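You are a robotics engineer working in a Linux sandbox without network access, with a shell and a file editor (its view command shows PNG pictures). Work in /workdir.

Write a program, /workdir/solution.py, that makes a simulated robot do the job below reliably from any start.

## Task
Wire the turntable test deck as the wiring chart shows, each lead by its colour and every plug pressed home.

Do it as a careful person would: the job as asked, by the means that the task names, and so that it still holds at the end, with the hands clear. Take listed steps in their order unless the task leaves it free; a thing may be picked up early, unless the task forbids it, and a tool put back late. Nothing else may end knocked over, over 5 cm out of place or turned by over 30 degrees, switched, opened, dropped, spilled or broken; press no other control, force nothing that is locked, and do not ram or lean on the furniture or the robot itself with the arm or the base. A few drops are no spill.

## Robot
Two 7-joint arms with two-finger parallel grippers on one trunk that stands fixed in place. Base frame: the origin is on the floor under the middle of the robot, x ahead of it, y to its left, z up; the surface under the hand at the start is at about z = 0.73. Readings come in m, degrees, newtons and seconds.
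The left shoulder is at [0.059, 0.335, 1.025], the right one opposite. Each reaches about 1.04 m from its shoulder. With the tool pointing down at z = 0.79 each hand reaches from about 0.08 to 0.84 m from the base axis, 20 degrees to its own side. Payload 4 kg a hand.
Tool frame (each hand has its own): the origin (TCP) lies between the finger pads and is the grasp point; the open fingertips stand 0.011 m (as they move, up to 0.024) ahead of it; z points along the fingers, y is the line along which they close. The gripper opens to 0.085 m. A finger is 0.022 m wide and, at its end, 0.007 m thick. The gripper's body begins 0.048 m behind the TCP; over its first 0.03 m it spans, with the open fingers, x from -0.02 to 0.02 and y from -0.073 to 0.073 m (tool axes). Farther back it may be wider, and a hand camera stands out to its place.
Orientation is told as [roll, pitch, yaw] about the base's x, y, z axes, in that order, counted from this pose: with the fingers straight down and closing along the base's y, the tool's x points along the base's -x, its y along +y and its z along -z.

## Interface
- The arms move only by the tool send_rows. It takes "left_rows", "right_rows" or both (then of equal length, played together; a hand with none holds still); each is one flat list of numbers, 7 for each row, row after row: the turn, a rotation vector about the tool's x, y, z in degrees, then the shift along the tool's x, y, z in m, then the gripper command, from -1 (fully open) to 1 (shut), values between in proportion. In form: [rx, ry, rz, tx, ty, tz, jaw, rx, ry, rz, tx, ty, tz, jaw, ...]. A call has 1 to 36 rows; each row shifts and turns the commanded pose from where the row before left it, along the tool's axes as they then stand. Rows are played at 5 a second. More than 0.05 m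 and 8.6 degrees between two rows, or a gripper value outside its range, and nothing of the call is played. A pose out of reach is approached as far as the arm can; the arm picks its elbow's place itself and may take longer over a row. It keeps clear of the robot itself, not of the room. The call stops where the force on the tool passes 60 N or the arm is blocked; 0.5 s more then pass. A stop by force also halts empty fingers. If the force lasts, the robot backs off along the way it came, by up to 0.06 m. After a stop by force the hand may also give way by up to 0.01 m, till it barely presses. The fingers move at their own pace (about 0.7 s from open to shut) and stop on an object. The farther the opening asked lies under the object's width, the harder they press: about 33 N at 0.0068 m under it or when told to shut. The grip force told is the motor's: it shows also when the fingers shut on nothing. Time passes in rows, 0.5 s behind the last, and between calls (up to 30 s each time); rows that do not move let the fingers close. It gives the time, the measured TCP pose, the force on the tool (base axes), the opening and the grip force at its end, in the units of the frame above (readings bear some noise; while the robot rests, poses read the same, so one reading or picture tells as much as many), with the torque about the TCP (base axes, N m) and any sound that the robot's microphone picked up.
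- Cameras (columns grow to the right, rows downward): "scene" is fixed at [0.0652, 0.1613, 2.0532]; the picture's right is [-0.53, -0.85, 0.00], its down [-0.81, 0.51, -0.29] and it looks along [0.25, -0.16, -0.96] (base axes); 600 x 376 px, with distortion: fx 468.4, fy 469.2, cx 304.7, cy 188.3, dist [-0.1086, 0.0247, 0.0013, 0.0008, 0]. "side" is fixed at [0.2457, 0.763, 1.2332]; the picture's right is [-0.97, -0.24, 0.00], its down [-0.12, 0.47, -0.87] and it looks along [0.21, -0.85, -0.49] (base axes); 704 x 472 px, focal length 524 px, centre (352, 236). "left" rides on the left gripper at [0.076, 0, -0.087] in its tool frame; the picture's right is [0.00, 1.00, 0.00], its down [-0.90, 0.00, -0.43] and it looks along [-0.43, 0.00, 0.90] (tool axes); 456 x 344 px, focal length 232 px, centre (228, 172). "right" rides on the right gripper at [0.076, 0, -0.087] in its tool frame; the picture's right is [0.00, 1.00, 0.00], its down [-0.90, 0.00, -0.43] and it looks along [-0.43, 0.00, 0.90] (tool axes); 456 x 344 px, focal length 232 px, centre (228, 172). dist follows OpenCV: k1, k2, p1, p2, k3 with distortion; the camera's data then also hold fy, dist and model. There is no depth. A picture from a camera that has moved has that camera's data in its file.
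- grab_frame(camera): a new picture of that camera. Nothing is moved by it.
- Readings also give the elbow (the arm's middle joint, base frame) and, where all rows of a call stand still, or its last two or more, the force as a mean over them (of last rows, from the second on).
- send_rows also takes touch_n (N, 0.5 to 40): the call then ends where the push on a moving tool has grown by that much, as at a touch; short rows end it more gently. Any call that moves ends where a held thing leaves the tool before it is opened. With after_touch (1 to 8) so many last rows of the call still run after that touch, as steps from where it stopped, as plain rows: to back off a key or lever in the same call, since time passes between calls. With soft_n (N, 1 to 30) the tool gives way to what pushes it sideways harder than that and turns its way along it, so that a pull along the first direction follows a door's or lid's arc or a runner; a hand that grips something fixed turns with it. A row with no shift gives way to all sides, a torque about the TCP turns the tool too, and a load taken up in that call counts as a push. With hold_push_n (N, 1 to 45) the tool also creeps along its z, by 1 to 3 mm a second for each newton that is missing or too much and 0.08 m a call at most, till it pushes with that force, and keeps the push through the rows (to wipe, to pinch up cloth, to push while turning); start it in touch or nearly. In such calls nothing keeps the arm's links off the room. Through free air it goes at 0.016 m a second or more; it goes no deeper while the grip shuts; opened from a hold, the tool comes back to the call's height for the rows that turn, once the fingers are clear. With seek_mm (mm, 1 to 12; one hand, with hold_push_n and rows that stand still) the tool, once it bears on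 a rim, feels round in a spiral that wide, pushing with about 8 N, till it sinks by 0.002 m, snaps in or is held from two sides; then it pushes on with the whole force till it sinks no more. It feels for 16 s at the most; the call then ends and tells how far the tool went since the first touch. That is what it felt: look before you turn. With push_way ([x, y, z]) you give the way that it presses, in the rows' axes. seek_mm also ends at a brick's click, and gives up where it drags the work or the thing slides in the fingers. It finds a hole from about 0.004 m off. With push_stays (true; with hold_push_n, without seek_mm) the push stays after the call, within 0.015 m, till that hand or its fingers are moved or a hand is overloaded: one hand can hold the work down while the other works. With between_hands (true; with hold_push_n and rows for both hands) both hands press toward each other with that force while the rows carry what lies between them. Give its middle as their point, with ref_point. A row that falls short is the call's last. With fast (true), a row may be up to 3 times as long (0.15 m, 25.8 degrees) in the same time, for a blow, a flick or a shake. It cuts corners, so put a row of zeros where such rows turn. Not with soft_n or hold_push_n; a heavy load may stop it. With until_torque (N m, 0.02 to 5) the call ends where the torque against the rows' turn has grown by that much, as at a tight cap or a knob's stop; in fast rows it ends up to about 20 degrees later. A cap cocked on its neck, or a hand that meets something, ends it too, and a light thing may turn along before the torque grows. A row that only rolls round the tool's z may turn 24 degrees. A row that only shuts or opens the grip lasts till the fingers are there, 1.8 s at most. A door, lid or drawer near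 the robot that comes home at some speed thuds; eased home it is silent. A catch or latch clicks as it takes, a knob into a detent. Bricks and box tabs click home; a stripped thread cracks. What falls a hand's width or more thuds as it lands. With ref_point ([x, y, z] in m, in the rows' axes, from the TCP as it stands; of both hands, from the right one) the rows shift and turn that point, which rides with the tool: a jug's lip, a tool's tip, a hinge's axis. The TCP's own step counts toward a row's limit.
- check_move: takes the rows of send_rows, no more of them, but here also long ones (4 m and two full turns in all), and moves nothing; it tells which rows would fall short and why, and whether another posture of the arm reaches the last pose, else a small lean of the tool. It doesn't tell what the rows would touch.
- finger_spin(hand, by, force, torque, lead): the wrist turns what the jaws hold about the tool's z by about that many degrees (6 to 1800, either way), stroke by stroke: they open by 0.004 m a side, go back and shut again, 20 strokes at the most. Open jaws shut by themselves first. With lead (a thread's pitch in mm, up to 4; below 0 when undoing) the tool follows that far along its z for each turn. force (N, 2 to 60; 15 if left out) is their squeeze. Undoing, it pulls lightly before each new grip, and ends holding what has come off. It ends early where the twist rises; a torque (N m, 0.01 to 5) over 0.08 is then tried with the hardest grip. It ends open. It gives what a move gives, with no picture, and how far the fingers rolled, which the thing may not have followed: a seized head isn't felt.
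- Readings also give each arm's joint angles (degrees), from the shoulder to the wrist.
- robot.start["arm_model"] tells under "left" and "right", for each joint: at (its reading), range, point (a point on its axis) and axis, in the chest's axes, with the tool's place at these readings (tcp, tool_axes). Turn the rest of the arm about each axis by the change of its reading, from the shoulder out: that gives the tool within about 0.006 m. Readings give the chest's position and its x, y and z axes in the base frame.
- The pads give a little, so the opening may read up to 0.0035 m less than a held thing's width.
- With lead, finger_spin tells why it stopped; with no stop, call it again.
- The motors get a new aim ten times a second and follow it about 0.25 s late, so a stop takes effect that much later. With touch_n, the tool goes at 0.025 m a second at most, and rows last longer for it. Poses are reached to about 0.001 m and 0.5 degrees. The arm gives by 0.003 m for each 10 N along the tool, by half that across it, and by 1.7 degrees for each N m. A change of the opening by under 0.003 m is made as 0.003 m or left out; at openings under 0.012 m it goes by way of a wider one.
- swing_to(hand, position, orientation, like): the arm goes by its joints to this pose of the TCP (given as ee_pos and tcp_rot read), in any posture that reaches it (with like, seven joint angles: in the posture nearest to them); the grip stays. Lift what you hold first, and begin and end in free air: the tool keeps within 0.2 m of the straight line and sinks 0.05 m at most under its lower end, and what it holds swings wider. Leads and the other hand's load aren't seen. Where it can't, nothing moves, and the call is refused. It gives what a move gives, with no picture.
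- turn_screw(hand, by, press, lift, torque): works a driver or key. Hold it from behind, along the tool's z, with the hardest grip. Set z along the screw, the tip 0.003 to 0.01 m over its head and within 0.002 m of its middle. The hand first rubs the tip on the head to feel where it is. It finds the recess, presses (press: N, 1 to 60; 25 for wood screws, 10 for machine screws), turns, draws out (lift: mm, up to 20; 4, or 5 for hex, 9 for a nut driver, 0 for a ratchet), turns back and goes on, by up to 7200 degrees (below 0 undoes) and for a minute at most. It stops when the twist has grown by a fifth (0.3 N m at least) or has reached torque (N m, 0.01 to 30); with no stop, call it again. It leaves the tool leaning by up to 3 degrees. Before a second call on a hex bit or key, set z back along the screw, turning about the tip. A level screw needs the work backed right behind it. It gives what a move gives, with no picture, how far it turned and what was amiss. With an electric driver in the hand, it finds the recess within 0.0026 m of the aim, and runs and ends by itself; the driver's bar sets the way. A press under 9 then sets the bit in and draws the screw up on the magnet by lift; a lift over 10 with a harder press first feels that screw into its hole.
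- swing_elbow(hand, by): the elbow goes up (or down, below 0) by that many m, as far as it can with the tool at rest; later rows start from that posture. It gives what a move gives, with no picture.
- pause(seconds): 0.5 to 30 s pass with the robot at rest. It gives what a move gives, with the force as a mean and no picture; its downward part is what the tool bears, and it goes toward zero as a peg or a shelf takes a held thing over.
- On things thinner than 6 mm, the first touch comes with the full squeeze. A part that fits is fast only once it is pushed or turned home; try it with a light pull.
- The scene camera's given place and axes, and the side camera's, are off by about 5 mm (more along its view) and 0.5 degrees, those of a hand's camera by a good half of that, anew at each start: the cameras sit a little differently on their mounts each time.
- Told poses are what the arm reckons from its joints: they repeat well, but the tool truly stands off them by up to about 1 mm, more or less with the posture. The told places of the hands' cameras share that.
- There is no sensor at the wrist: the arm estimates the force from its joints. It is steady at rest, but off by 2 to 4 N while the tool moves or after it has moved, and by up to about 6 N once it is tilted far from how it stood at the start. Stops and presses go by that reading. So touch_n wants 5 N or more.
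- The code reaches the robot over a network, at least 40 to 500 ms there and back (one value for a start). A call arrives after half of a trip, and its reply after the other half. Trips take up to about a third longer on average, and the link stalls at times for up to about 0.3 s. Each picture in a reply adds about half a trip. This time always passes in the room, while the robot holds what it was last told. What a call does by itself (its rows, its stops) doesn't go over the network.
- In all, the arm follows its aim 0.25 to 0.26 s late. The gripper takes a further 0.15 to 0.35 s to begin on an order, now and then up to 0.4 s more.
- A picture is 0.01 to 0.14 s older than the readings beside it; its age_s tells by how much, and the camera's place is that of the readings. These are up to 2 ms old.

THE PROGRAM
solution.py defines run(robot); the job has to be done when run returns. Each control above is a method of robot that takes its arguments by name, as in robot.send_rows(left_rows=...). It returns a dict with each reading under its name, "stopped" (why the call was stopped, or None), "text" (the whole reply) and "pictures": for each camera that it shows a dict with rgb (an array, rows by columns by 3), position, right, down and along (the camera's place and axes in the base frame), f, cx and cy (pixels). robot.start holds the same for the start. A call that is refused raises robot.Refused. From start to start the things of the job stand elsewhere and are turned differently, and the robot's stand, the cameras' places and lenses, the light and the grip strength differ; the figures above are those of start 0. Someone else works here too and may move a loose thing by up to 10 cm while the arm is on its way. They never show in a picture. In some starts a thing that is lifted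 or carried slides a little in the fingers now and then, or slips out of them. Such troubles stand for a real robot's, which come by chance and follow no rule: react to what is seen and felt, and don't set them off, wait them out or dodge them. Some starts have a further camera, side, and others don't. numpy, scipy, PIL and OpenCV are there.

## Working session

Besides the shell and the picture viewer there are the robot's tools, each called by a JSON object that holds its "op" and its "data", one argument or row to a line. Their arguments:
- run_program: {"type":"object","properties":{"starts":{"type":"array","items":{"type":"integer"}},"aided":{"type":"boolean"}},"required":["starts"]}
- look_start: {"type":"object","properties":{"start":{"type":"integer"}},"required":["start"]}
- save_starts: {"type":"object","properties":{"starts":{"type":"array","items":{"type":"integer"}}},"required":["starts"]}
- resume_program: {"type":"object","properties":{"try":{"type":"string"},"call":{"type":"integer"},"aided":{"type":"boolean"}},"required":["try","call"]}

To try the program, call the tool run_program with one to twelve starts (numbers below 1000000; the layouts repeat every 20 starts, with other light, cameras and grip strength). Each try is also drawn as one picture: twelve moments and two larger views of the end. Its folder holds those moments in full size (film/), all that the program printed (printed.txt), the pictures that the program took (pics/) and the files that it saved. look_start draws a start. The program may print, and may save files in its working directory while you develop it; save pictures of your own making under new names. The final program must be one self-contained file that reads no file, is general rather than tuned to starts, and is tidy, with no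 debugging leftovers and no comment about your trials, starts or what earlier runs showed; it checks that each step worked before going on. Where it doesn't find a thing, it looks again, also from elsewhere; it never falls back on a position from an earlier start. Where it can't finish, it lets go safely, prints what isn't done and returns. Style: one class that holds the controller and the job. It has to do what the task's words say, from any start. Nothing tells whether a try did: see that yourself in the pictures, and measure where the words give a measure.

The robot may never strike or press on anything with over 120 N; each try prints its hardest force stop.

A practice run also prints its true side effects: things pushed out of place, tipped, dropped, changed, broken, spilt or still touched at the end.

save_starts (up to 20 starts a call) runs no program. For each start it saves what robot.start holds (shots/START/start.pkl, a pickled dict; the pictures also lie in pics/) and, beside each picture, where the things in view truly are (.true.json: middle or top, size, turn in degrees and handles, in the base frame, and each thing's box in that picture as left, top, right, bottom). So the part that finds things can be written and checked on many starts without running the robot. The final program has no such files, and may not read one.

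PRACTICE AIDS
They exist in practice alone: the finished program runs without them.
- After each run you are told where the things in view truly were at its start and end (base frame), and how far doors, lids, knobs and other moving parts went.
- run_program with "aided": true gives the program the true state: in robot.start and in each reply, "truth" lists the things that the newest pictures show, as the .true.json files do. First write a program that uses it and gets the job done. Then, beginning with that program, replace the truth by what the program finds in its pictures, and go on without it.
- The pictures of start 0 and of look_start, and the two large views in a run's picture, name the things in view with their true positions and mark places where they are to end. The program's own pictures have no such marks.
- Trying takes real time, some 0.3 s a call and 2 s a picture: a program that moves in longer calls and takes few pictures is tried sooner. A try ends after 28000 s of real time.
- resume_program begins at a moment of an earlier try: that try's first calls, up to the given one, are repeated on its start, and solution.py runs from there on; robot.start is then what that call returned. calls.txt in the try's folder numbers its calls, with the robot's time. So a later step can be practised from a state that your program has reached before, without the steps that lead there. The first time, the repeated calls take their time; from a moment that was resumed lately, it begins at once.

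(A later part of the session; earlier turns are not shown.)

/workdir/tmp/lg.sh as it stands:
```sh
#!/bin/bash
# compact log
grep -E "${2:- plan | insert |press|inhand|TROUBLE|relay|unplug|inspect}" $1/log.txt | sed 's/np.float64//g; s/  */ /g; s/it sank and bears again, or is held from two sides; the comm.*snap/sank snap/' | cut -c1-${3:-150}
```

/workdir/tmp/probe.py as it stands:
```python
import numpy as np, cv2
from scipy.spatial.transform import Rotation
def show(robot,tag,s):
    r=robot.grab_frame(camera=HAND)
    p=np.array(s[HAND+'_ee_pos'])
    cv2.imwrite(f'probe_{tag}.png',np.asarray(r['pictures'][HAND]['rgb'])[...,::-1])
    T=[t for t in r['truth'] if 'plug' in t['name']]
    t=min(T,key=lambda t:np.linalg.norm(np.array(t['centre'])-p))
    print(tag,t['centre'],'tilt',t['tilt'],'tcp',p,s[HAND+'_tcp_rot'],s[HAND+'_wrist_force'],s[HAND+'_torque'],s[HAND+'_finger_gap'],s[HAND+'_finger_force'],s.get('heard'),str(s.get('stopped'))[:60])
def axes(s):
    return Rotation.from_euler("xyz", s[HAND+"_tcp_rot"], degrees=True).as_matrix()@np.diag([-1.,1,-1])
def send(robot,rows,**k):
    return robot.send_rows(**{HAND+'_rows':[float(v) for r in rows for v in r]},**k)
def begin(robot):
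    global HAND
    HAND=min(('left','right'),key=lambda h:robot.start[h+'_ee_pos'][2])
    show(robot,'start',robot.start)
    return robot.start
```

View /workdir/tmp/s.png

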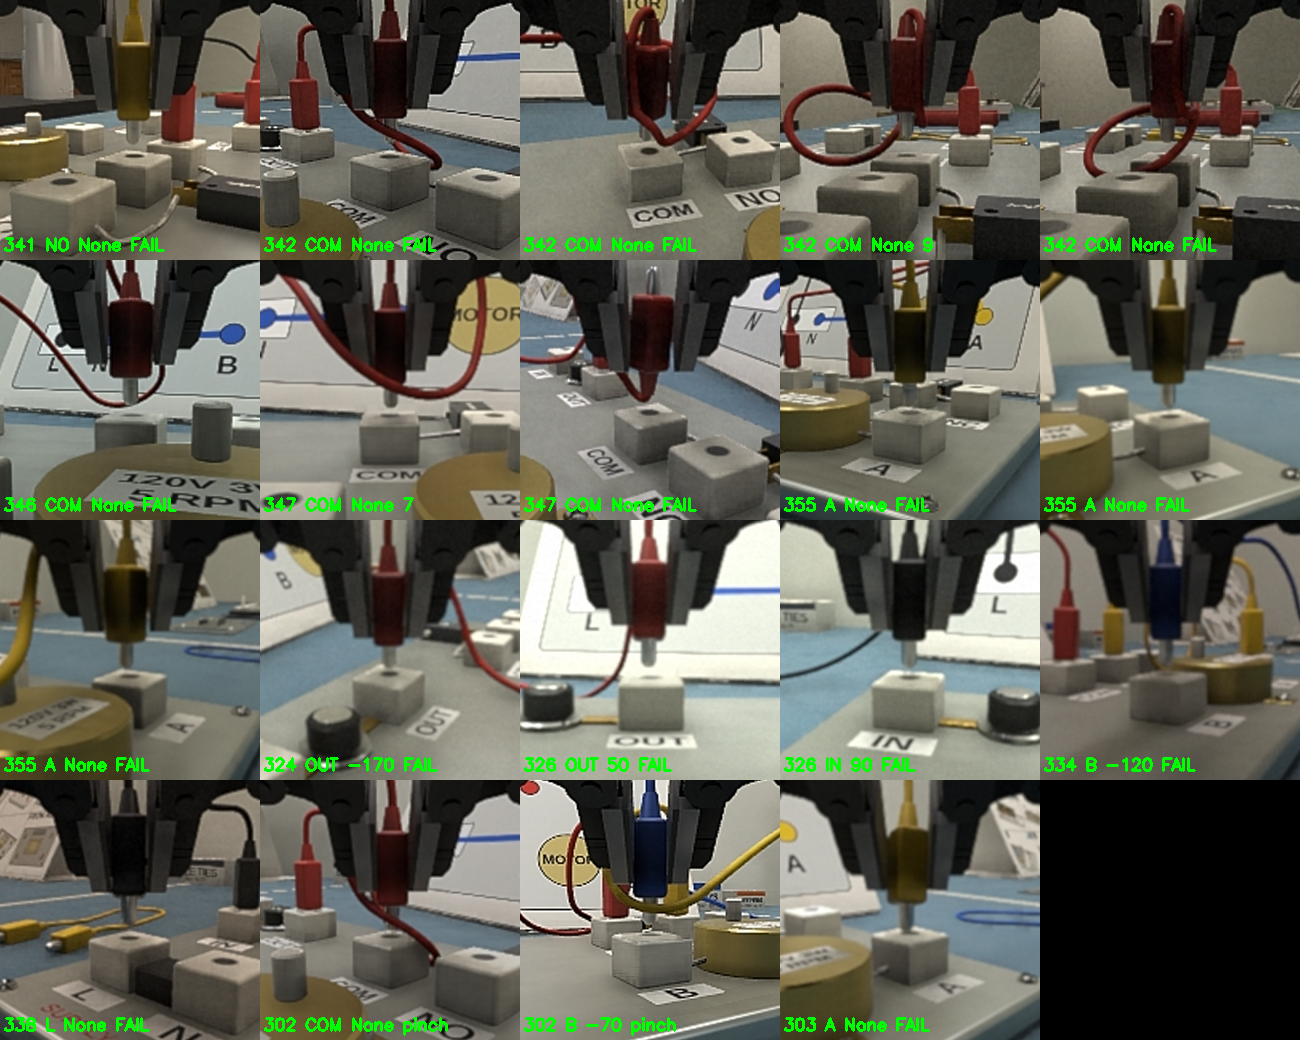

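```bash
cd /workdir && cat > tmp/l2.sh <<'EOF'
#!/bin/bash
R="plan|insert|press|miss|inhand|hover|inspect|higher|TROUBLE|relay|unplug|short|retrace|pinch|proud|laying|heard (pop|thud)|INJECT|cord|seen"
tmp/lg.sh $1 "$R" 170 | sed "s/{'seek_mm': /s/; s/{}//; s/it sank and bears.*/S/; s/^\[\([0-9]*\) [0-9]*\]/\1/"
EOF
chmod +x tmp/l2.sh; tmp/l2.sh runs/026_start355 | sed -n '/plan yellow A None/,/plan blue/p' | head -60; echo; tmp/l2.sh runs/026_start341 | sed -n '/plan yellow NO None/,/plan blue/p' | head -34
```

```text
890 plan yellow A None left 52 0.028 30 1.98
897 hover [-0.4 -0.2 0. -0. -0.1] 0.93 err [0.2 0. 0.4] yaw 1 tilt 90
903 insert left A None 30 52.1 0.0
914 inhand err [-0.2 0.1 1. ] yaw 0 tilt 0
932 press 32 s5} None [ 0.449 -0.1272 0.7764 91.3856 28.6312] [3.0, 0.7, 11.6] 0.0072 
932 miss A [-5.7 -2.7 5.4]
936 press 32  None [ 0.4497 -0.1279 0.7741 90.8658 30.2604] [-7.0, 1.3, 31.7] 0.005 
938 press 45  None [ 0.4506 -0.1277 0.7631 91.3681 30.6569] [-10.0, 5.0, 46.1] -0.0061 
961 press 32 s9} None [ 0.4457 -0.1333 0.7548 97.8654 33.8866] [-0.8, -0.4, 1.3] -0.0153 S
961 miss A [ -9. -8.8 -16.2]
966 TROUBLE yellow the plug did not go home in A
966 laying [ 0.4 -0.25 0.736 0. 52.472] True 0
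1021 inspect yellow [ 0.4178 -0.2314 0.7414 23.3372 45.1889] [0.87, 0.73] err [ 0.6 0.3 -0.6] yaw -3 tilt 63
1031 plan yellow A None right 52 0.028 -30 2.1
1037 hover [-0. 0.3 -0. 0. 1.1] 0.92 err [ 0.6 0.5 -0.6] yaw -2 tilt 63
1042 insert right A None -30 52.0 0.0
1053 inhand err [ 0.2 -0.3 0.3] yaw 0 tilt 3
1063 press 32 s5} None [ 0.453 -0.1245 0.7748 99.4552 -29.8333] [1.8, -1.7, 0.9] 0.0051 S
1063 miss A [-1.7 -0. 3.8]
1065 press 32  None [ 0.4528 -0.1244 0.7746 101.4621 -30.089 ] [-5.6, -3.9, 31.4] 0.0047 
1068 press 45  None [ 0.4532 -0.1245 0.7699 101.8536 -30.0918] [-6.8, -4.0, 44.8] -0.0 
1068 higher A
1075 press 32  None [ 0.4543 -0.1249 0.771 90.401 -30.2568] [-13.4, -2.2, 32.5] -0.0048 
1078 press 45  None [ 0.4541 -0.1248 0.7711 90.9017 -30.2748] [-16.4, -3.3, 45.2] -0.0048 
1091 press 32 s9} None [ 0.4516 -0.1229 0.7727 100.9122 -32.5317] [1.4, -1.2, 1.6] -0.0049 S
1091 miss A [-3.2 1.6 1.7]
1093 press 32  None [ 0.4511 -0.1226 0.7727 102.7305 -33.0217] [-6.7, -4.1, 32.1] -0.0052 
1096 press 45  None [ 0.4505 -0.1222 0.7719 103.5411 -33.1535] [-9.6, -3.5, 44.6] -0.0061 
1096 higher A
1105 press 32  None [ 0.4547 -0.1242 0.7712 90.598 -32.6508] [-13.7, -1.2, 32.4] -0.0056 
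1107 press 45  None [ 0.4545 -0.1242 0.7711 91.1976 -32.7791] [-16.2, -2.7, 45.2] -0.0058 
1111 TROUBLE yellow the plug did not go home in A
1111 laying [ 0.339 -0.04 0.736 0. -13.272] True 0
1161 inspect yellow [ 0.3462 -0.0537 0.7374 0.7733 307.6733] [0.86, 0.65] err [ 1.2 0.2 -0.7] yaw -0 tilt 90
1173 plan yellow A None right 52 0.028 -60 2.87
1178 hover [-0.5 0.5 0. 0. -0. ] 0.94 err [ 0.7 0.7 -0.7] yaw -0 tilt 90
1187 insert right A None -60 51.9 0.0
1197 inhand err [ 0.1 -0.9 0.3] yaw 40 tilt 1
1206 press 32 s5} None [ 0.455 -0.1265 0.7699 98.1766 -60.7133] [1.4, -2.3, -0.3] 0.0 S
1206 miss A [ 0.2 -2.1 -1.1]
1209 press 32  None [ 0.4547 -0.1263 0.7701 99.6769 -60.9361] [-7.5, -5.2, 32.5] 0.0 
1211 press 45  None [ 0.4546 -0.1262 0.7703 100.5775 -60.9565] [-9.7, -4.6, 44.3] 0.0001 
1211 higher A
1224 press 32  None [ 0.4533 -0.125 0.771 90.8 -61.1777] [-5.6, -3.5, 32.6] -0.005 
1226 press 45  None [ 0.4531 -0.1246 0.7706 91.3001 -61.3435] [-8.5, -4.4, 44.4] -0.0055 
1241 press 32 s9} None [ 0.4521 -0.1229 0.7734 97.9126 -63.0717] [1.6, -1.4, -0.2] -0.0041 S
1241 miss A [-2.7 1.6 2.4]
1243 press 32  None [ 0.4518 -0.1227 0.7735 99.0393 -63.3506] [-5.6, -3.6, 32.3] -0.0042 
1246 press 45  None [ 0.4515 -0.1226 0.7734 99.455 -63.5212] [-8.3, -4.7, 44.7] -0.0043 
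1246 higher A
1255 press 32  None [ 0.4537 -0.1249 0.7711 90.2983 -63.0407] [-12.0, -0.4, 31.3] -0.0053 
1258 press 45  None [ 0.4536 -0.1248 0.771 90.6952 -63.1967] [-14.8, -1.5, 45.6] -0.0054 
1262 TROUBLE yellow the plug did not go home in A
1262 laying [ 0.4 -0.22 0.736 0. 46.801] True 0
1315 inspect yellow [ 0.4098 -0.2135 0.7381 0.0889 19.036 ] [0.86, 0.65] err [1.1 0.8 0.1] yaw 0 tilt 90
1326 plan yellow A None right 58 0.028 -240 5.14
1332 hover [-0.4 -0.7 -0. 0. 0.2] 0.94 err [0.7 0.1 0.1] yaw 0 tilt 90
1337 insert right A None -240 58.4 0.0
1354 inhand err [ 0.6 -0.4 1.3] yaw -3 tilt 1
1364 press 32 s5} snap [ 0.4549 -0.126 0.7721 99.2304 -237.3472] [0.9, -0.5, 2.9] 0.0029 S

631 plan yellow NO None right 52 0.028 -240 3.89
636 hover [-0.5 0.8 -0. 0. -0.8] 0.93 err [-0.1 -0.3 0.1] yaw -0 tilt 86
641 insert right NO None -240 51.8 0.0
655 inhand err [-0.2 -0.8 -0.3] yaw -1 tilt 2
664 press 32 s5} None [ 0.5276 -0.1368 0.7734 98.3482 -239.6935] [0.0, 2.5, 0.5] 0.0034 S
664 miss NO [ 1.2 -1.3 2.4]
666 press 32  None [ 0.5275 -0.1369 0.7731 99.7564 -239.1941] [-6.1, -2.4, 31.0] 0.0029 
668 press 45  None [ 0.5277 -0.1366 0.7705 100.7616 -238.9629] [-7.4, -2.6, 42.9] 0.0003 
668 higher NO
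680 press 32  None [ 0.528 -0.1348 0.771 90.9993 -239.0675] [-5.7, -0.8, 31.8] -0.0065 
683 press 45  None [ 0.5281 -0.1352 0.7709 91.5991 -238.9437] [-8.7, -2.7, 44.3] -0.0068 
696 press 32 s9} None [ 0.5283 -0.1373 0.7723 99.0251 -239.4244] [-0.3, 2.7, 0.6] -0.0069 S
696 miss NO [ 2. -1.8 1.3]
698 press 32  None [ 0.5285 -0.1377 0.7723 100.3623 -238.9558] [-7.6, -2.3, 32.7] -0.0072 
701 press 45  None [ 0.5282 -0.1377 0.7721 100.8648 -238.8607] [-8.9, -3.8, 44.3] -0.0075 
701 higher NO
709 press 32  None [ 0.5274 -0.135 0.7711 90.4 -239.3741] [-2.5, -5.9, 31.5] -0.0073 
712 press 45  None [ 0.5275 -0.1351 0.7711 90.8994 -239.2458] [-4.0, -6.7, 44.8] -0.0074 
715 TROUBLE yellow the plug did not go home in NO
715 laying [ 0.539 -0.331 0.736 0. 118.834] True 0
769 inspect yellow [ 0.4942 -0.2477 0.7426 20.8792 73.2643] [0.86, 0.7] err [-1.1 -0.2 -0.2] yaw 15 tilt 69
778 plan yellow NO None right 52 0.028 -270 5.1
786 hover [ 1.1 0.3 -0. 0. 1.3] 0.94 err [ 0.1 0.1 -0.2] yaw 17 tilt 69
791 insert right NO None -270 52.0 0.0
801 inhand err [-1.8 -3. -1.2] yaw 18 tilt 16
818 press 32 s5} None [ 0.5261 -0.1374 0.7717 89.9111 -274.0935] [2.0, -5.8, 8.3] 0.0041 
818 miss NO [-0.3 -1.8 0.7]
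822 press 32  None [ 0.5267 -0.1326 0.7683 91.1127 -269.4398] [2.2, -5.2, 31.6] 0.0005 
824 press 45  None [ 0.5266 -0.1326 0.7678 91.5111 -269.3019] [0.3, -7.5, 45.1] -0.0 
824 higher NO
834 TROUBLE yellow the fingers are 22.0 mm apart, so they hold no plug
920 unplug yellow ['A']
937 heard pop
937 TROUBLE yellow the socket is out of reach
```

```bash
cd /workdir && tmp/l2.sh runs/026_start347 | sed -n '/plan red COM None/,/plan black/p' | grep -v -E "miss|proud" | head -70
```

```text
362 plan red COM None right 52 0.028 0 3.01
370 hover [ 0.9 -0.4 0. -0. 0.4] 0.94 err [ 0.8 -0.4 0.6] yaw -0 tilt 90
376 insert right COM None 0 52.0 0.0
389 inhand err [-0.2 0. 1.3] yaw 0 tilt 2
407 press 32 s5} None [ 0.4763 -0.0441 0.7737 90.7339 2.4045] [-0.3, -11.9, 9.4] 0.0052 
411 press 32  None [ 0.4773 -0.0444 0.7714 91.2303 -0.5797] [-6.4, -15.9, 32.0] 0.0028 
413 press 45  None [ 0.4774 -0.0443 0.7689 91.5303 -0.5785] [-7.5, -15.4, 44.7] 0.0003 
413 higher COM
421 press 32  None [ 0.4774 -0.0419 0.771 90. -0.1345] [-5.0, -11.7, 32.3] 0.0 
423 press 45  None [ 0.4772 -0.0419 0.7711 90.4997 -0.0787] [-7.8, -13.2, 43.6] 0.0 
423 TROUBLE red the fingers are 14.8 mm apart, so they hold no plug
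423 laying [0.289 0.02 0.736 0. 4.706] True 0
430 heard pop
501 press 32  None [ 0.4944 0.0362 0.7715 89.9002 -0.1552] [-6.7, 7.8, 32.3] 0.004 
503 press 45  None [ 0.4941 0.0363 0.7711 89.9008 -0.2254] [-9.4, 10.2, 46.3] 0.0036 
512 pinch OUT 0.01 true z 0 tilt 3
569 inspect red [ 0.3465 0.0302 0.7464 -35.9967 494.437 ] [0.62, 0.6] err [ 3.3 -6.7 7.4] yaw -39 tilt 59
584 laying [0.289 0.02 0.736 0. 4.706] True 0
584 relay red right 75 180
591 hover [ 1.4 -1.2 -0. 0. 12.1] 0.61 err [ 5.3 -7.2 7.4] yaw -26 tilt 59
662 inspect red [ 0.3204 0.0043 0.7379 1.7649 84.2852] [0.74, 0.82] err [ -6.1 -12.6 -0.2] yaw 7 tilt 90
677 plan red COM None left 45 0.028 60 4.81
684 hover [ 1.3 1.6 0.2 -0.2 1.4] 0.74 err [ -4.6 -11. -0. ] yaw 9 tilt 90
694 insert left COM None 60 45.1 0.0
705 inhand err [ 0.3 0.7 -12.6] yaw -36 tilt 177
712 press 32 s5} None [ 0.4733 -0.0499 0.7609 96.7581 61.5933] [0.4, 1.3, 2.8] -0.0088 S
714 press 32  None [ 0.4729 -0.0499 0.7607 97.3438 62.1961] [-9.7, 10.3, 32.1] -0.0091 
717 press 45  None [ 0.4731 -0.0498 0.7607 97.7431 62.361 ] [-11.8, 10.5, 45.1] -0.0092 
728 press 32 s9} None [ 0.4721 -0.05 0.7594 92.1501 60.3461] [-0.3, 2.3, 4.1] -0.0095 S
731 press 32  None [ 0.4724 -0.05 0.7591 92.7744 60.8992] [-8.9, 8.9, 31.5] -0.0099 
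733 press 45  None [ 0.472 -0.0501 0.7592 93.09 61.1426] [-12.8, 12.2, 45.0] -0.0098 
738 TROUBLE red the plug did not go home in COM
738 laying [0.289 0.02 0.736 0. 4.706] True 0
813 inspect red [ 0.3054 0.0123 0.7415 -15.4201 156.187 ] [0.84, 0.67] err [-1.2 0.3 1.8] yaw 18 tilt 100
827 laying [ 0.409 0.2 0.736 0. -62.36 ] True 0
827 relay red left 60 180
834 hover [ 0.4 -0.7 -0. -0. 0.1] 0.88 err [-0.8 -0.4 1.8] yaw 18 tilt 100
906 inspect red [ 0.4096 0.1958 0.7435 29.9505 291.8627] [0.81, 0.74] err [ 1. -1.2 -0. ] yaw 41 tilt 59
918 plan red COM None right 52 0.028 -30 4.4
925 hover [0.7 0.5 0. 0. 2.3] 0.87 err [ 1.5 -0.8 -0. ] yaw 43 tilt 59
931 TROUBLE red the fingers are 0.0 mm apart, so they hold no plug
989 inspect red [ 0.401 0.1847 0.7369 1.2258 297.009 ] [0.78, 0.65] err [-0.3 -0.9 -0.2] yaw -3 tilt 90
1001 plan red COM None right 52 0.028 -30 4.1
1008 hover [ 0.9 0.5 -0. 0. 0.2] 0.84 err [ 0.6 -0.3 -0.2] yaw -3 tilt 90
1014 insert right COM None -30 51.6 0.0
1028 inhand err [-0.5 0.6 -3.1] yaw -0 tilt 1
1034 press 32 s5} None [ 0.4755 -0.0441 0.7697 99.1978 -31.8427] [0.2, -4.6, 0.1] -0.0012 S
1036 press 32  None [ 0.4734 -0.0419 0.7622 96.73 -32.8804] [-12.8, -8.3, 49.6] -0.0084 
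1038 press 45  None [ 0.4702 -0.037 0.7623 95.9736 -32.3954] [-3.2, -1.6, 2.5] -0.0081 the force on the to
1038 TROUBLE red the fingers are 0.0 mm apart, so they hold no plug
1095 inspect black [ 0.3076 -0.2215 0.7359 -0.18 328.5396] [0.75, 0.6] err [ 0.3 0.1 -0.1] yaw 1 tilt 90
1095 inspect black [ 0.3326 -0.1854 0.7366 0.0681 324.0106] [0.74, 0.57] err [0.6 0.5 0.6] yaw -1 tilt 87
1103 plan black IN -160 right 45 0.028 -45 5.34
```

```bash
cd /workdir && for d in runs/026_*; do tmp/l2.sh $d | grep -E "inhand|press|higher|pinch" | awk -v d=${d: -3} '/inhand/{if(s!="")print d, s; s=""; next} /press/{k=($4 ~ /^s[59]/)?"seek":"push"$3; r=($0 ~ /snap/)?"+":"-"; if(k=="seek") r=r (($NF=="S")?"S":"T"); s=s" "k r} /higher/{s=s" H"} END{print d, s}'; done | cut -d' ' -f2- | sort | uniq -c | sort -rn | cut -c1-170; cat tmp/probe.py > solution.py; cat >> solution.py <<'EOF'
def run(robot):
    s=begin(robot)
    down=[float(v) for v in axes(s).T@[0,0,-1]]
    t=s['clock']
    s=send(robot,[[0]*6+[1]]*3,push_way=down,hold_push_n=10,seek_mm=4); show(robot,'seek',s); print(s['clock']-t,s['stopped'])
    for f,n in ((45,8),(8,8)):
        s=send(robot,[[0]*6+[1]]*n,push_way=down,hold_push_n=f)
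        show(robot,f'p{f}',s)
    s=send(robot,[[0]*6+[0.48]]*4); show(robot,'open',s)
    s=send(robot,[[0,0,0,*(-0.005*np.array(down)),0.48]]*2+[[0]*6+[0.48]]); show(robot,'up10',s)
EOF
```

```text
     68  seek+S
      7  seek-T push32+
      6  seek+S H push32-
      5  seek-S push32- push45- H push32- push45- seek-S push32- push45- H push32- push45-
      2  seek-T push32- push45- seek-S
      2  seek-S push32- push45- seek-S push32- push45-
      2 
      1  seek-T push32- push45- H push32- push45- push32- push45-
      1  seek-T push32- push45- H
      1  seek-S push32- push45- H push32- push45- seek-S push32- push45- H push32+
      1  seek-S push32- push45-
      1  seek-S push32- push45+
```

{"op": "resume_program", "data": {
  "try": "021_start334",
  "call": 608,
  "aided": true
}}

```text
start 334: the program ran to its end; ended at 1088 s after 11 calls; force stops 0; side effects: none; picture: runs/028_start334/film.png
truly, at the start (base frame, m): black lead middle [0.414, -0.132, 0.733]; black plug middle [0.318, -0.121, 0.736], turned -75.0 degrees; black plug middle [0.33, -0.164, 0.736], turned -75.0 degrees; red lead middle [0.389, 0.293, 0.733]; red plug middle [0.306, 0.337, 0.736], turned -104.0 degrees; red plug middle [0.295, 0.294, 0.736], turned -104.0 degrees; yellow lead middle [0.379, 0.165, 0.738]; yellow plug middle [0.327, 0.168, 0.736], turned -120.0 degrees; yellow plug middle [0.306, 0.13, 0.736], turned -120.0 degrees; blue lead middle [0.453, -0.284, 0.733]; blue plug middle [0.359, -0.281, 0.736], turned -78.0 degrees; blue plug middle [0.368, -0.324, 0.736], turned -78.0 degrees; scrap tray middle [0.469, 0.565, 0.742], turned -90.0 degrees; wiring chart middle [0.75, 0.059, 0.863], turned -74.0 degrees; display lens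 middle [0.369, -0.4, 0.737], turned -85.0 degrees
truly, at the end (base frame, m): black lead middle [0.511, 0.2, 0.82]; black plug middle [0.544, 0.158, 0.767], turned -61.0 degrees; black plug middle [0.454, 0.155, 0.767], turned 121.0 degrees; red lead middle [0.566, 0.058, 0.84]; red plug middle [0.544, 0.086, 0.767], turned -44.0 degrees; red plug middle [0.526, 0.005, 0.767], turned -149.0 degrees; yellow lead middle [0.503, -0.074, 0.785]; yellow plug middle [0.527, -0.035, 0.767], turned 31.0 degrees; yellow plug middle [0.454, -0.075, 0.767], turned -137.0 degrees; blue lead middle [0.434, -0.073, 0.791]; blue plug middle [0.368, -0.187, 0.736], turned 44.0 degrees; blue plug middle [0.451, 0.026, 0.771], turned -138.0 degrees; wiring chart middle [0.75, 0.059, 0.863], turned -74.0 degrees; rack hook middle [0.442, 0.712, 0.762], turned -90.0 degrees; scrap tray middle [0.469, 0.565, 0.742], turned -90.0 degrees; charred hook middle [0.542, 0.712, 0.762], turned -90.0 degrees
start [0.455, 0.025, 0.78] tilt 0 tcp [0.4441 0.0442 0.7973] [-0.3, -58.4, -59.6] [0.6, 1.4, -2.3] [-0.45, 0.09, -0.19] 0.0121 33.8 None None
seek [0.452, 0.026, 0.772] tilt 7 tcp [0.4392 0.0462 0.7885] [3.1, -58.8, -60.7] [4.7, -1.3, 6.1] [-0.43, -0.08, -0.16] 0.0121 33.8 None None
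17.799999999999955 None
p45 [0.451, 0.026, 0.771] tilt 11 tcp [0.434  0.0536 0.764 ] [3.9, -59.8, -61.7] [-12.6, -0.2, 35.8] [-1.16, -0.35, -0.39] 0.0068 33.2 None None
p8 [0.451, 0.026, 0.771] tilt 11 tcp [0.4307 0.0551 0.7657] [2.6, -57.9, -60.0] [-10.1, 7.3, 8.2] [-0.46, -0.06, -0.19] 0.0 27.0 None None
open [0.451, 0.026, 0.771] tilt 11 tcp [0.4306 0.0552 0.7657] [2.6, -58.0, -60.1] [-0.1, 1.2, -1.5] [-0.4, 0.01, -0.16] 0.022 0.1 None None
up10 [0.451, 0.026, 0.771] tilt 11 tcp [0.4368 0.0486 0.7709] [2.6, -58.0, -60.1] [0.5, 1.2, -1.9] [-0.52, 0.04, -0.31] 0.022 0.1 None None
```

```bash
cd /workdir && wc -l dev/*.py && sed -n 1,420p dev/core.py
```

```text
    40 dev/aid.py
    28 dev/aid_drop.py
  1473 dev/core.py
  1152 dev/core_010.py
  1320 dev/core_018.py
  1385 dev/core_019.py
  1452 dev/core_020.py
  1473 dev/core_026.py
   844 dev/core_v1.py
    81 dev/proto1.py
  1322 dev/try1.py
 10570 total
"""Wires the turntable test deck as its chart shows.

A pose is (x, y, z, pitch, yaw) in metres and degrees; the fingers always close along a level line.
A plug is (x, y, z, dip, yaw) of its body's middle: at dip 0 and yaw 0 its pin points at the robot,
at dip 90 it points down.  The slant of a grip is the angle between the fingers and the plug.
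"""
from collections import Counter
from itertools import combinations
from types import SimpleNamespace

import cv2
import numpy as np
from scipy.optimize import least_squares
from scipy.spatial.transform import Rotation

SIDES = {"left": 1, "right": -1}
TOOL_DOWN = np.diag([-1.0, 1.0, -1.0])
CAMERA = np.array([0.076, 0.0, -0.087])
FINGER_HEEL = np.array([-0.011, 0.0, 0.024])
WIDE = 0.085
FREE_ROWS = 198
PARKED = {"left": np.array([0.205, 0.63, 1.0, 0, 76]), "right": np.array([0.205, -0.63, 1.0, 0, -76])}
PARKED_JOINTS = [-113.0, 17.0, -62.0, 105.0, 16.0, 70.0, 150.0]

TABLE = 0.730
TRAVEL = 0.97
DECK_TOP = 0.742
BENCH_EDGE = 0.245
DECK_HALF = (0.090, 0.1475)
SOCKET_TOP = 0.758
SOCKETS = {"L": (-0.045, 0.115), "N": (-0.045, 0.075), "B": (-0.045, -0.015),
           "A": (-0.045, -0.115), "IN": (0.045, 0.118), "OUT": (0.045, 0.046),
           "COM": (0.0277, -0.035), "NO": (0.0277, -0.075), "NC": (0.0277, -0.115)}
ROUND_PARTS = [(-0.045, -0.065, 0.025, 0.760), (-0.034, -0.065, 0.004, 0.771), (0.045, 0.082, 0.011, 0.766)]
SQUARE_PARTS = [(-0.045, 0.095, 0.010, 0.010, 0.754), (0.070, -0.075, 0.018, 0.008, 0.760)]
CHART_HALF_WIDTH, CHART_DEPTH, CHART_HEIGHT, CHART_RUN = 0.21, 0.193, 0.265, 0.16
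CHART_SCALE, CHART_MIDDLE = 1.25, 0.136

COLOURS = ("red", "yellow", "blue", "black")
BODY, SHOULDER, THICK, PIN = 0.026, 0.02525, 0.012, 0.010
TRAIL, TOUCHDOWN, CROSSING = 0.20, 0.29, 0.89
SLANTS = (52, 45, 58, 64, 39)

MAP_CORNER, MAP_CELL, MAP_SHAPE = np.array([0.10, -0.75]), 0.002, (450, 750)


class Trouble(Exception):
    """A step did not work; the job looks again and goes on from what it sees."""


class DeckWiring:
    def __init__(self, robot):
        self.robot = robot
        self.reading = robot.start
        self.arms = {hand: self.arm_model(hand) for hand in SIDES}
        self.aim, self.pose = {}, {}
        for hand in SIDES:
            self.resume(hand, 0.0)
        self.jaw = dict.fromkeys(SIDES, -1.0)
        self.mount = {hand: np.zeros(6) for hand in SIDES}
        self.deck = self.chart = None
        self.wiring = {}
        self.seated = {}
        self.lying = {}
        self.cords = {}
        self.things = np.zeros(MAP_SHAPE, bool)
        self.tried = Counter()
        self.load = None
        self.popped = False
        self.parked = dict.fromkeys(SIDES, np.radians(PARKED_JOINTS))
        self.cells = np.moveaxis(np.indices(MAP_SHAPE), 0, -1) * MAP_CELL + MAP_CORNER
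        self.hull = self.hand_hull()
        self.plug_model = self.plug_hull()
        self.bench, self.bench_colour = None, {}

    # ---- geometry

    @staticmethod
    def turn(pose):
        """The tool's axes at a pose."""
        cp, cy = np.cos(np.radians(pose[3:5]))
        sp, sy = np.sin(np.radians(pose[3:5]))
        return np.array([[-cy * cp, -sy, -cy * sp], [-sy * cp, cy, -sy * sp], [sp, 0.0, -cp]])

    @staticmethod
    def placed(frame, points):
        """Points given in a level frame (x, y, yaw in radians), in the base frame."""
        c, s = np.cos(frame[2]), np.sin(frame[2])
        return np.asarray(points) @ np.array([[c, s, 0], [-s, c, 0], [0, 0, 1]]) + [frame[0], frame[1], 0]

    @staticmethod
    def raised(pose, by):
        return pose + np.array([0, 0, by, 0, 0])

    @staticmethod
    def wrapped(angle):
        return (angle + 180) % 360 - 180

    @staticmethod
    def steps(start, ways, stride, swing):
        """The poses along straight legs through the given ones."""
        poses = []
        for way in ways:
            leg = way - start
            count = int(np.ceil(max(np.linalg.norm(leg[:3]) / stride, np.hypot(*leg[3:]) / swing, 1e-6)))
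            poses += [start + leg * (i + 1) / count for i in range(count)]
            start = way
        return poses

    def socket(self, name):
        return self.placed(self.deck, [*SOCKETS[name], SOCKET_TOP])

    def over_deck(self, point):
        local = self.placed((0, 0, -self.deck[2]), point - [self.deck[0], self.deck[1], 0])
        return bool(np.all(np.abs(local[:2]) < DECK_HALF))

    def pointing(self, plug):
        return self.turn(plug * [1, 1, 1, -1, 1])[:, 0]

    @staticmethod
    def nominal_hold(slant):
        """Where a plug's middle sits in the tool: the fingers end short of its front and underside."""
        s, c = np.sin(np.radians(slant)), np.cos(np.radians(slant))
        middle = FINGER_HEEL + 0.005 * np.array([c, 0, -s]) + (0.022 * s + 0.0025 - BODY / 2) * np.array([s, 0, c])
        return SimpleNamespace(slant=slant, middle=middle)

    def holding(self, plug, hold):
        """The tool's pose that puts a held plug at the given place."""
        pose = np.array([0, 0, 0, 90 - hold.slant - plug[3], plug[4]])
        pose[:3] = plug[:3] - self.turn(pose) @ hold.middle
        return pose

    def upright(self, name, yaw, lift=0.0):
        """A plug standing in a socket, or that far over its seat."""
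        return np.array([*(self.socket(name) + [0, 0, BODY / 2 + lift]), 90, yaw])

    # ---- room and clearance

    @staticmethod
    def hand_hull():
        """Points on one finger (from its inner face), and on the rest of the hand."""
        def block(x, y, z, pitch):
            axes = [np.linspace(a, b, int(np.ceil(abs(b - a) / pitch)) + 1) for a, b in (x, y, z)]
            grid = np.stack(np.meshgrid(*axes, indexing="ij"), -1)
            skin = np.ones(grid.shape[:3], bool)
            skin[1:-1, 1:-1, 1:-1] = False
            return grid[skin] / 1000

        def tube(radius, first, last):
            angle, z = np.meshgrid(np.radians(np.arange(0, 360, 20)), np.arange(first, last - 1, -15))
            return np.stack([radius * np.cos(angle), radius * np.sin(angle), z], -1).reshape(-1, 3) / 1000

        finger = np.vstack([block((-11, 11), (0, 7), (-14, 24), 4), block((-8, 8), (7, 15), (-14, 16), 5),
                            block((-14, 14), (0, 33), (-30, -12), 7)])
        body = np.vstack([block((-20, 20), (-70, 70), (-78, -48), 10), block((-57, -33), (-19, 19), (-108, -82), 8),
                          block((66, 96), (-15, 15), (-113, -84), 8), block((37, 78), (-47, 47), (-152, -127), 12),
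                          tube(38, -78, -255), tube(55, -260, -365)])
        return finger, body

    @staticmethod
    def plug_hull():
        """The corners of a plug's body and cone, with x towards its pin."""
        body = [(x * BODY / 2, y * THICK / 2, z * THICK / 2) for x in (-1, 1) for y in (-1, 1) for z in (-1, 1)]
        cone = [(x, radius * np.cos(angle), radius * np.sin(angle)) for x, radius in ((-0.012, 0.004), (-0.026, 0.002))
                for angle in np.radians(range(0, 360, 45))]
        return np.array(body), np.array(cone)

    def map_bench(self):
        """Keeps a grid of points where the bench top is bare."""
        bare = (self.height_map().wide < TABLE + 0.001) & (self.cells[..., 0] > self.deck[0] - BENCH_EDGE + 0.01)
        points = self.cells[::6, ::6][bare[::6, ::6]]
        self.bench = np.c_[points, np.full(len(points), TABLE)]

    def height_map(self, but=None):
        """Heights of all that is rigid, without the lying plug that is to be taken."""
        heights = np.where(self.things, TABLE + 0.03, TABLE).astype(np.float32)

        def local(frame):
            c, s = np.cos(frame[2]), np.sin(frame[2])
            offset = self.cells - frame[:2]
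            return offset @ [c, s], offset @ [-s, c]

        def rise(where, top):
            np.maximum(heights, np.where(where, top, 0), out=heights)

        if self.deck is not None:
            x, y = local(self.deck)
            sockets = [(*at, 0.010, 0.010, SOCKET_TOP) for at in SOCKETS.values()]
            for px, py, hx, hy, top in [(0, 0, *DECK_HALF, DECK_TOP)] + SQUARE_PARTS + sockets:
                rise((abs(x - px) < hx + 0.002) & (abs(y - py) < hy + 0.002), top)
            for px, py, radius, top in ROUND_PARTS:
                rise(np.hypot(x - px, y - py) < radius + 0.002, top)
            for name in self.seated:
                for radius, top in ((0.010, SOCKET_TOP + BODY), (0.005, SOCKET_TOP + BODY + 0.016)):
                    rise(np.hypot(x - SOCKETS[name][0], y - SOCKETS[name][1]) < radius, top)
        if self.chart is not None:
            x, y = local(self.chart)
            rise((x > -0.015) & (x < CHART_DEPTH + 0.015) & (abs(y) < CHART_HALF_WIDTH + 0.015),
                 TABLE + np.minimum((x + 0.02) / CHART_RUN, 1.04) * CHART_HEIGHT)
        for plugs in self.lying.values():
            for plug in plugs:
                if but is None or np.linalg.norm(plug[:3] - but[:3]) > 0.010:
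                    x, y = local([plug[0], plug[1], np.radians(plug[4])])
                    rise((abs(x) < 0.020) & (abs(y) < 0.0075), plug[2] + THICK / 2)
        return SimpleNamespace(near=heights, wide=cv2.dilate(heights, np.ones((5, 5), np.uint8)))

    @staticmethod
    def cell_values(grid, points):
        index = np.rint((points[..., :2] - MAP_CORNER) / MAP_CELL).astype(int)
        return grid[np.clip(index[..., 0], 0, MAP_SHAPE[0] - 1), np.clip(index[..., 1], 0, MAP_SHAPE[1] - 1)]

    def hand_points(self, pose, gap):
        finger = self.hull[0] + [0, gap / 2, 0]
        axes = self.turn(pose)
        return np.vstack([finger, finger * [1, -1, 1]]) @ axes.T + pose[:3], self.hull[1] @ axes.T + pose[:3]

    def is_clear(self, room, pose, gap):
        fingers, body = self.hand_points(pose, gap)
        return bool(np.min(fingers[:, 2] - self.cell_values(room.near, fingers)) > -0.0005
                    and np.min(body[:, 2] - self.cell_values(room.wide, body)) > 0.004)

    def brushing(self, pose, gap):
        """How much of the hand is among the cords that rise from the seated plugs."""
        points = np.vstack(self.hand_points(pose, gap))
        cost = 0.0
        for name in self.seated:
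            offset = points - self.socket(name)
            cost += np.sum(np.exp(-(np.hypot(offset[:, 0], offset[:, 1]) / 0.025) ** 2) * (offset[:, 2] < 0.10))
        return cost / 40

    # ---- arm model

    def arm_model(self, hand):
        start = self.robot.start
        model = start["arm_model"][hand]
        chest, origin = np.array(start["chest axes"]).T, np.array(start["chest position"])
        axes = np.array(model["axis"]) @ chest.T
        return SimpleNamespace(zero=np.radians(model["at"]), points=np.array(model["point"]) @ chest.T + origin,
                               axes=axes / np.linalg.norm(axes, axis=1, keepdims=True),
                               tcp=chest @ model["tcp"] + origin, tool=chest @ np.array(model["tool_axes"]).T,
                               limits=np.radians(model["range"]).T + np.radians([[2], [-2]]))

    def joints(self, hand):
        return np.radians(self.reading[f"{hand}_joint angles"])

    def chain(self, hand, joints):
        """The tool's place and axes, and the joints' places and axes."""
        arm = self.arms[hand]
        turn, shift = np.eye(3), np.zeros(3)
        points, axes = np.empty((7, 3)), np.empty((7, 3))
        for i, angle in enumerate(joints - arm.zero):
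            points[i], axes[i] = turn @ arm.points[i] + shift, turn @ arm.axes[i]
            turn = turn @ cv2.Rodrigues(arm.axes[i] * angle)[0]
            shift = points[i] - turn @ arm.points[i]
        return turn @ arm.tcp + shift, turn @ arm.tool, points, axes

    def leeway(self, hand, joints, room):
        """By how much the elbow is high enough, and the forearm off the mast, the other hand and the room."""
        tcp, _, points, _ = self.chain(hand, joints)
        forearm = np.linspace(points[3], points[5], 8)
        other = PARKED[hand][:2] * [1, -1]
        return np.array([points[3, 2] - 1.08, np.linalg.norm(forearm[:, :2], axis=1).min() - 0.11,
                         min(np.linalg.norm(point[:2] - other) for point in (tcp, points[5])) - 0.2,
                         np.min(forearm[:, 2] - self.cell_values(room.wide, forearm)) - 0.08])

    def solve(self, hand, joints, pose):
        """The joint angles for a pose that is near the given ones, or None."""
        low, high = self.arms[hand].limits
        wanted = self.turn(pose)
        for _ in range(6):
            tcp, tool, points, axes = self.chain(hand, joints)
            miss = np.r_[pose[:3] - tcp, cv2.Rodrigues(wanted @ tool.T)[0].ravel()]
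            if np.abs(miss).max() < 0.002:
                return joints
            jacobian = np.vstack([np.cross(axes, tcp - points).T, axes.T])
            free = np.ones(7)
            for _ in range(2):
                usable = jacobian * free
                change = usable.T @ np.linalg.solve(usable @ usable.T + 1e-5 * np.eye(6), miss)
                free[((joints >= high) & (change > 0)) | ((joints <= low) & (change < 0))] = 0
            joints = np.clip(joints + change / max(1, np.abs(change).max() / 0.4), low, high)
        return None

    def rehearse(self, hand, joints, start, ways, room, gap):
        """Follows a path with the arm's model; gives the last joint angles and the strain, or None."""
        low, high = self.arms[hand].limits
        at_start = self.leeway(hand, joints, room)
        least = np.where(at_start < 0, at_start - 0.03, 0)
        strain = 0.0
        for pose in self.steps(start, ways, 0.04, 10):
            joints = self.solve(hand, joints, pose) if self.is_clear(room, pose, gap) else None
            if joints is None:
                return None
            leeway = self.leeway(hand, joints, room)
            if np.any(leeway < least):
                return None
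            angles = np.degrees([np.minimum(joints - low, high - joints).min(), abs(joints[5]), joints[3]])
            strain = max(strain, np.maximum(1 - angles / [8, 15, 30], 0) @ [1, 1, 3]
                         + np.maximum([0.12, 0.06] - leeway[:2], 0) @ [10, 20])
        return joints, strain

    # ---- motion

    def measured(self, hand):
        turn = Rotation.from_euler("xyz", self.reading[f"{hand}_tcp_rot"], degrees=True).as_matrix()
        return np.array(self.reading[f"{hand}_ee_pos"]), turn @ TOOL_DOWN

    def resume(self, hand, near_yaw):
        """Takes the measured pose as the commanded one."""
        place, axes = self.aim[hand] = self.measured(hand)
        yaw = np.degrees(np.arctan2(-axes[0, 1], axes[1, 1]))
        self.pose[hand] = np.array([*place, np.degrees(np.arctan2(axes[2, 0], -axes[2, 2])),
                                    near_yaw + self.wrapped(yaw - near_yaw)])

    def send(self, hand, rows, **options):
        self.reading = self.robot.send_rows(**{f"{hand}_rows": [float(v) for row in rows for v in row]}, **options)
        self.popped |= self.heard("pop")
        if self.reading.get("heard"): self.note("heard", self.reading["heard"])
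        if "out of reach" in self.reading["text"]: self.note("outofreach", [l for l in self.reading["text"].split("\n") if "out of reach" in l])
        if self.reading["stopped"] or "out of reach" in self.reading["text"]:
            self.resume(hand, self.pose[hand][4])
        return not self.reading["stopped"]

    def heard(self, sound):
        return sound in str(self.reading.get("heard"))

    def rows_through(self, aim, poses, jaw):
        rows = []
        for pose in poses:
            axes = self.turn(pose)
            rows.append([*np.degrees(cv2.Rodrigues(aim[1].T @ axes)[0].ravel()), *aim[1].T @ (pose[:3] - aim[0]), jaw])
            aim = pose[:3], axes
        return rows

    def move(self, hand, *ways, stride=0.04, swing=7.5, **options):
        """Goes through the poses; tells whether it got to the last one without a stop."""
        poses = self.steps(self.pose[hand], ways, stride, swing) + [ways[-1]]
        level = self.turn(self.pose[hand])
        roll = np.degrees(cv2.Rodrigues(self.aim[hand][1].T @ level)[0].ravel())
        count = int(np.linalg.norm(roll) > 1) * int(np.ceil(np.linalg.norm(roll) / 8))
        rows = [[*roll / count, 0, 0, 0, self.jaw[hand]] for _ in range(count)]
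        if rows:
            self.aim[hand] = self.aim[hand][0], level
        while poses:
            part, poses = poses[:36 - len(rows)], poses[36 - len(rows):]
            rows += self.rows_through(self.aim[hand], part, self.jaw[hand])
            self.aim[hand], self.pose[hand] = (part[-1][:3], self.turn(part[-1])), part[-1]
            if not self.send(hand, rows, **options):
                return False
            rows = []
        if np.linalg.norm(self.reading[f"{hand}_wrist_force"]) < 7:
            self.resume(hand, ways[-1][4])
        return True

    def go(self, hand, *ways, slack=0.02, **options):
        """A move that has to arrive."""
        if not self.move(hand, *ways, **options):
            raise Trouble(f"the {hand} hand was stopped: {self.reading['stopped']}")
        place, axes = self.measured(hand)
        if np.linalg.norm(place - ways[-1][:3]) > slack or np.abs(axes - self.turn(ways[-1])).max() > 0.06:
            self.note("short", np.round(ways[-1], 3), np.round((place - ways[-1][:3]) * 1000, 1), self.reading[f"{hand}_wrist_force"], self.reading[f"{hand}_joint angles"])
            raise Trouble(f"the {hand} hand fell short")

    def in_reach(self, hand, ways):
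        """Asks the robot whether it would follow a path from where the hand is."""
        paths = (self.steps(self.pose[hand], ways, swing / 80, swing) for swing in (20, 30, 45, 90, 360))
        rows = self.rows_through(self.aim[hand], next(path for path in paths if len(path) <= 36), self.jaw[hand])
        try:
            reply = self.robot.check_move(**{f"{hand}_rows": [float(v) for row in rows for v in row]})
        except self.robot.Refused as refusal:
            self.note("check refused", refusal)
            return False
        return "fall short" not in reply["text"]

    def set_jaw(self, hand, gap):
        self.jaw[hand] = 1 - 2 * gap / WIDE
        self.send(hand, [[0] * 6 + [self.jaw[hand]]] * 3)
        return self.reading[f"{hand}_finger_gap"]

    @staticmethod
    def gateway(parked, pose):
        """The pose between a parking place and the deck by which the wrist keeps its distance from the shoulder."""
        return np.array([0.44, 0.32 * np.sign(parked[1]), 0.94, *(parked[3:] + pose[3:]) / 2])

    def overhead(self, start, goal):
        """A way from one pose to another over all that stands on the deck."""
        if np.linalg.norm(goal[:2] - start[:2]) < 0.03 and abs(goal[4] - start[4]) < 15:
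            return [goal]
        level = max(0.90, min(start[2], goal[2]))
        first = self.gateway(start, goal) if abs(start[1]) > 0.6 else self.raised(start, max(0, level - start[2]))
        return [first, self.raised(goal, max(0, level - goal[2])), goal]

    def swing(self, hand, pose, joints):
        """Goes to a pose in free air by the joints, into the posture nearest to the given one."""
        try:
            self.reading = self.robot.swing_to(hand=hand, position=[float(v) for v in pose[:3]],
                                               orientation=[0, float(pose[3]), float(self.wrapped(pose[4]))],
                                               like=[float(angle) for angle in np.degrees(joints)])
        except self.robot.Refused as refusal:
            self.note("swing refused", hand, refusal)
            return False
        self.resume(hand, pose[4])
        return not self.reading["stopped"]

    def is_at(self, hand, pose):
        return bool(np.all(np.abs(self.pose[hand] - pose) < [0.02, 0.02, 0.02, 3, 3]))

    def lift(self, hand):
        """Takes a hand up over all cords; where that strains the arm, the fingers turn downwards on the way."""
        x, y, z, pitch, yaw = self.pose[hand]
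        if z < TRAVEL - 0.03:
            ends = [np.array([x, y, TRAVEL, pitch * share, yaw]) for share in (0.6, 1, 0.3, 0)]
            self.move(hand, next((end for end in ends if self.in_reach(hand, [end])), ends[-1]))
        if self.reading[f"{hand}_elbow"][2] < 1.1:
            self.note("elbow up", self.reading[f"{hand}_elbow"])
            self.reading = self.robot.swing_elbow(hand=hand, by=0.2)

    def park(self, hand):
        """Lifts a hand to its side of the bench and gives the arm its usual posture back."""
        parked = PARKED[hand]
```

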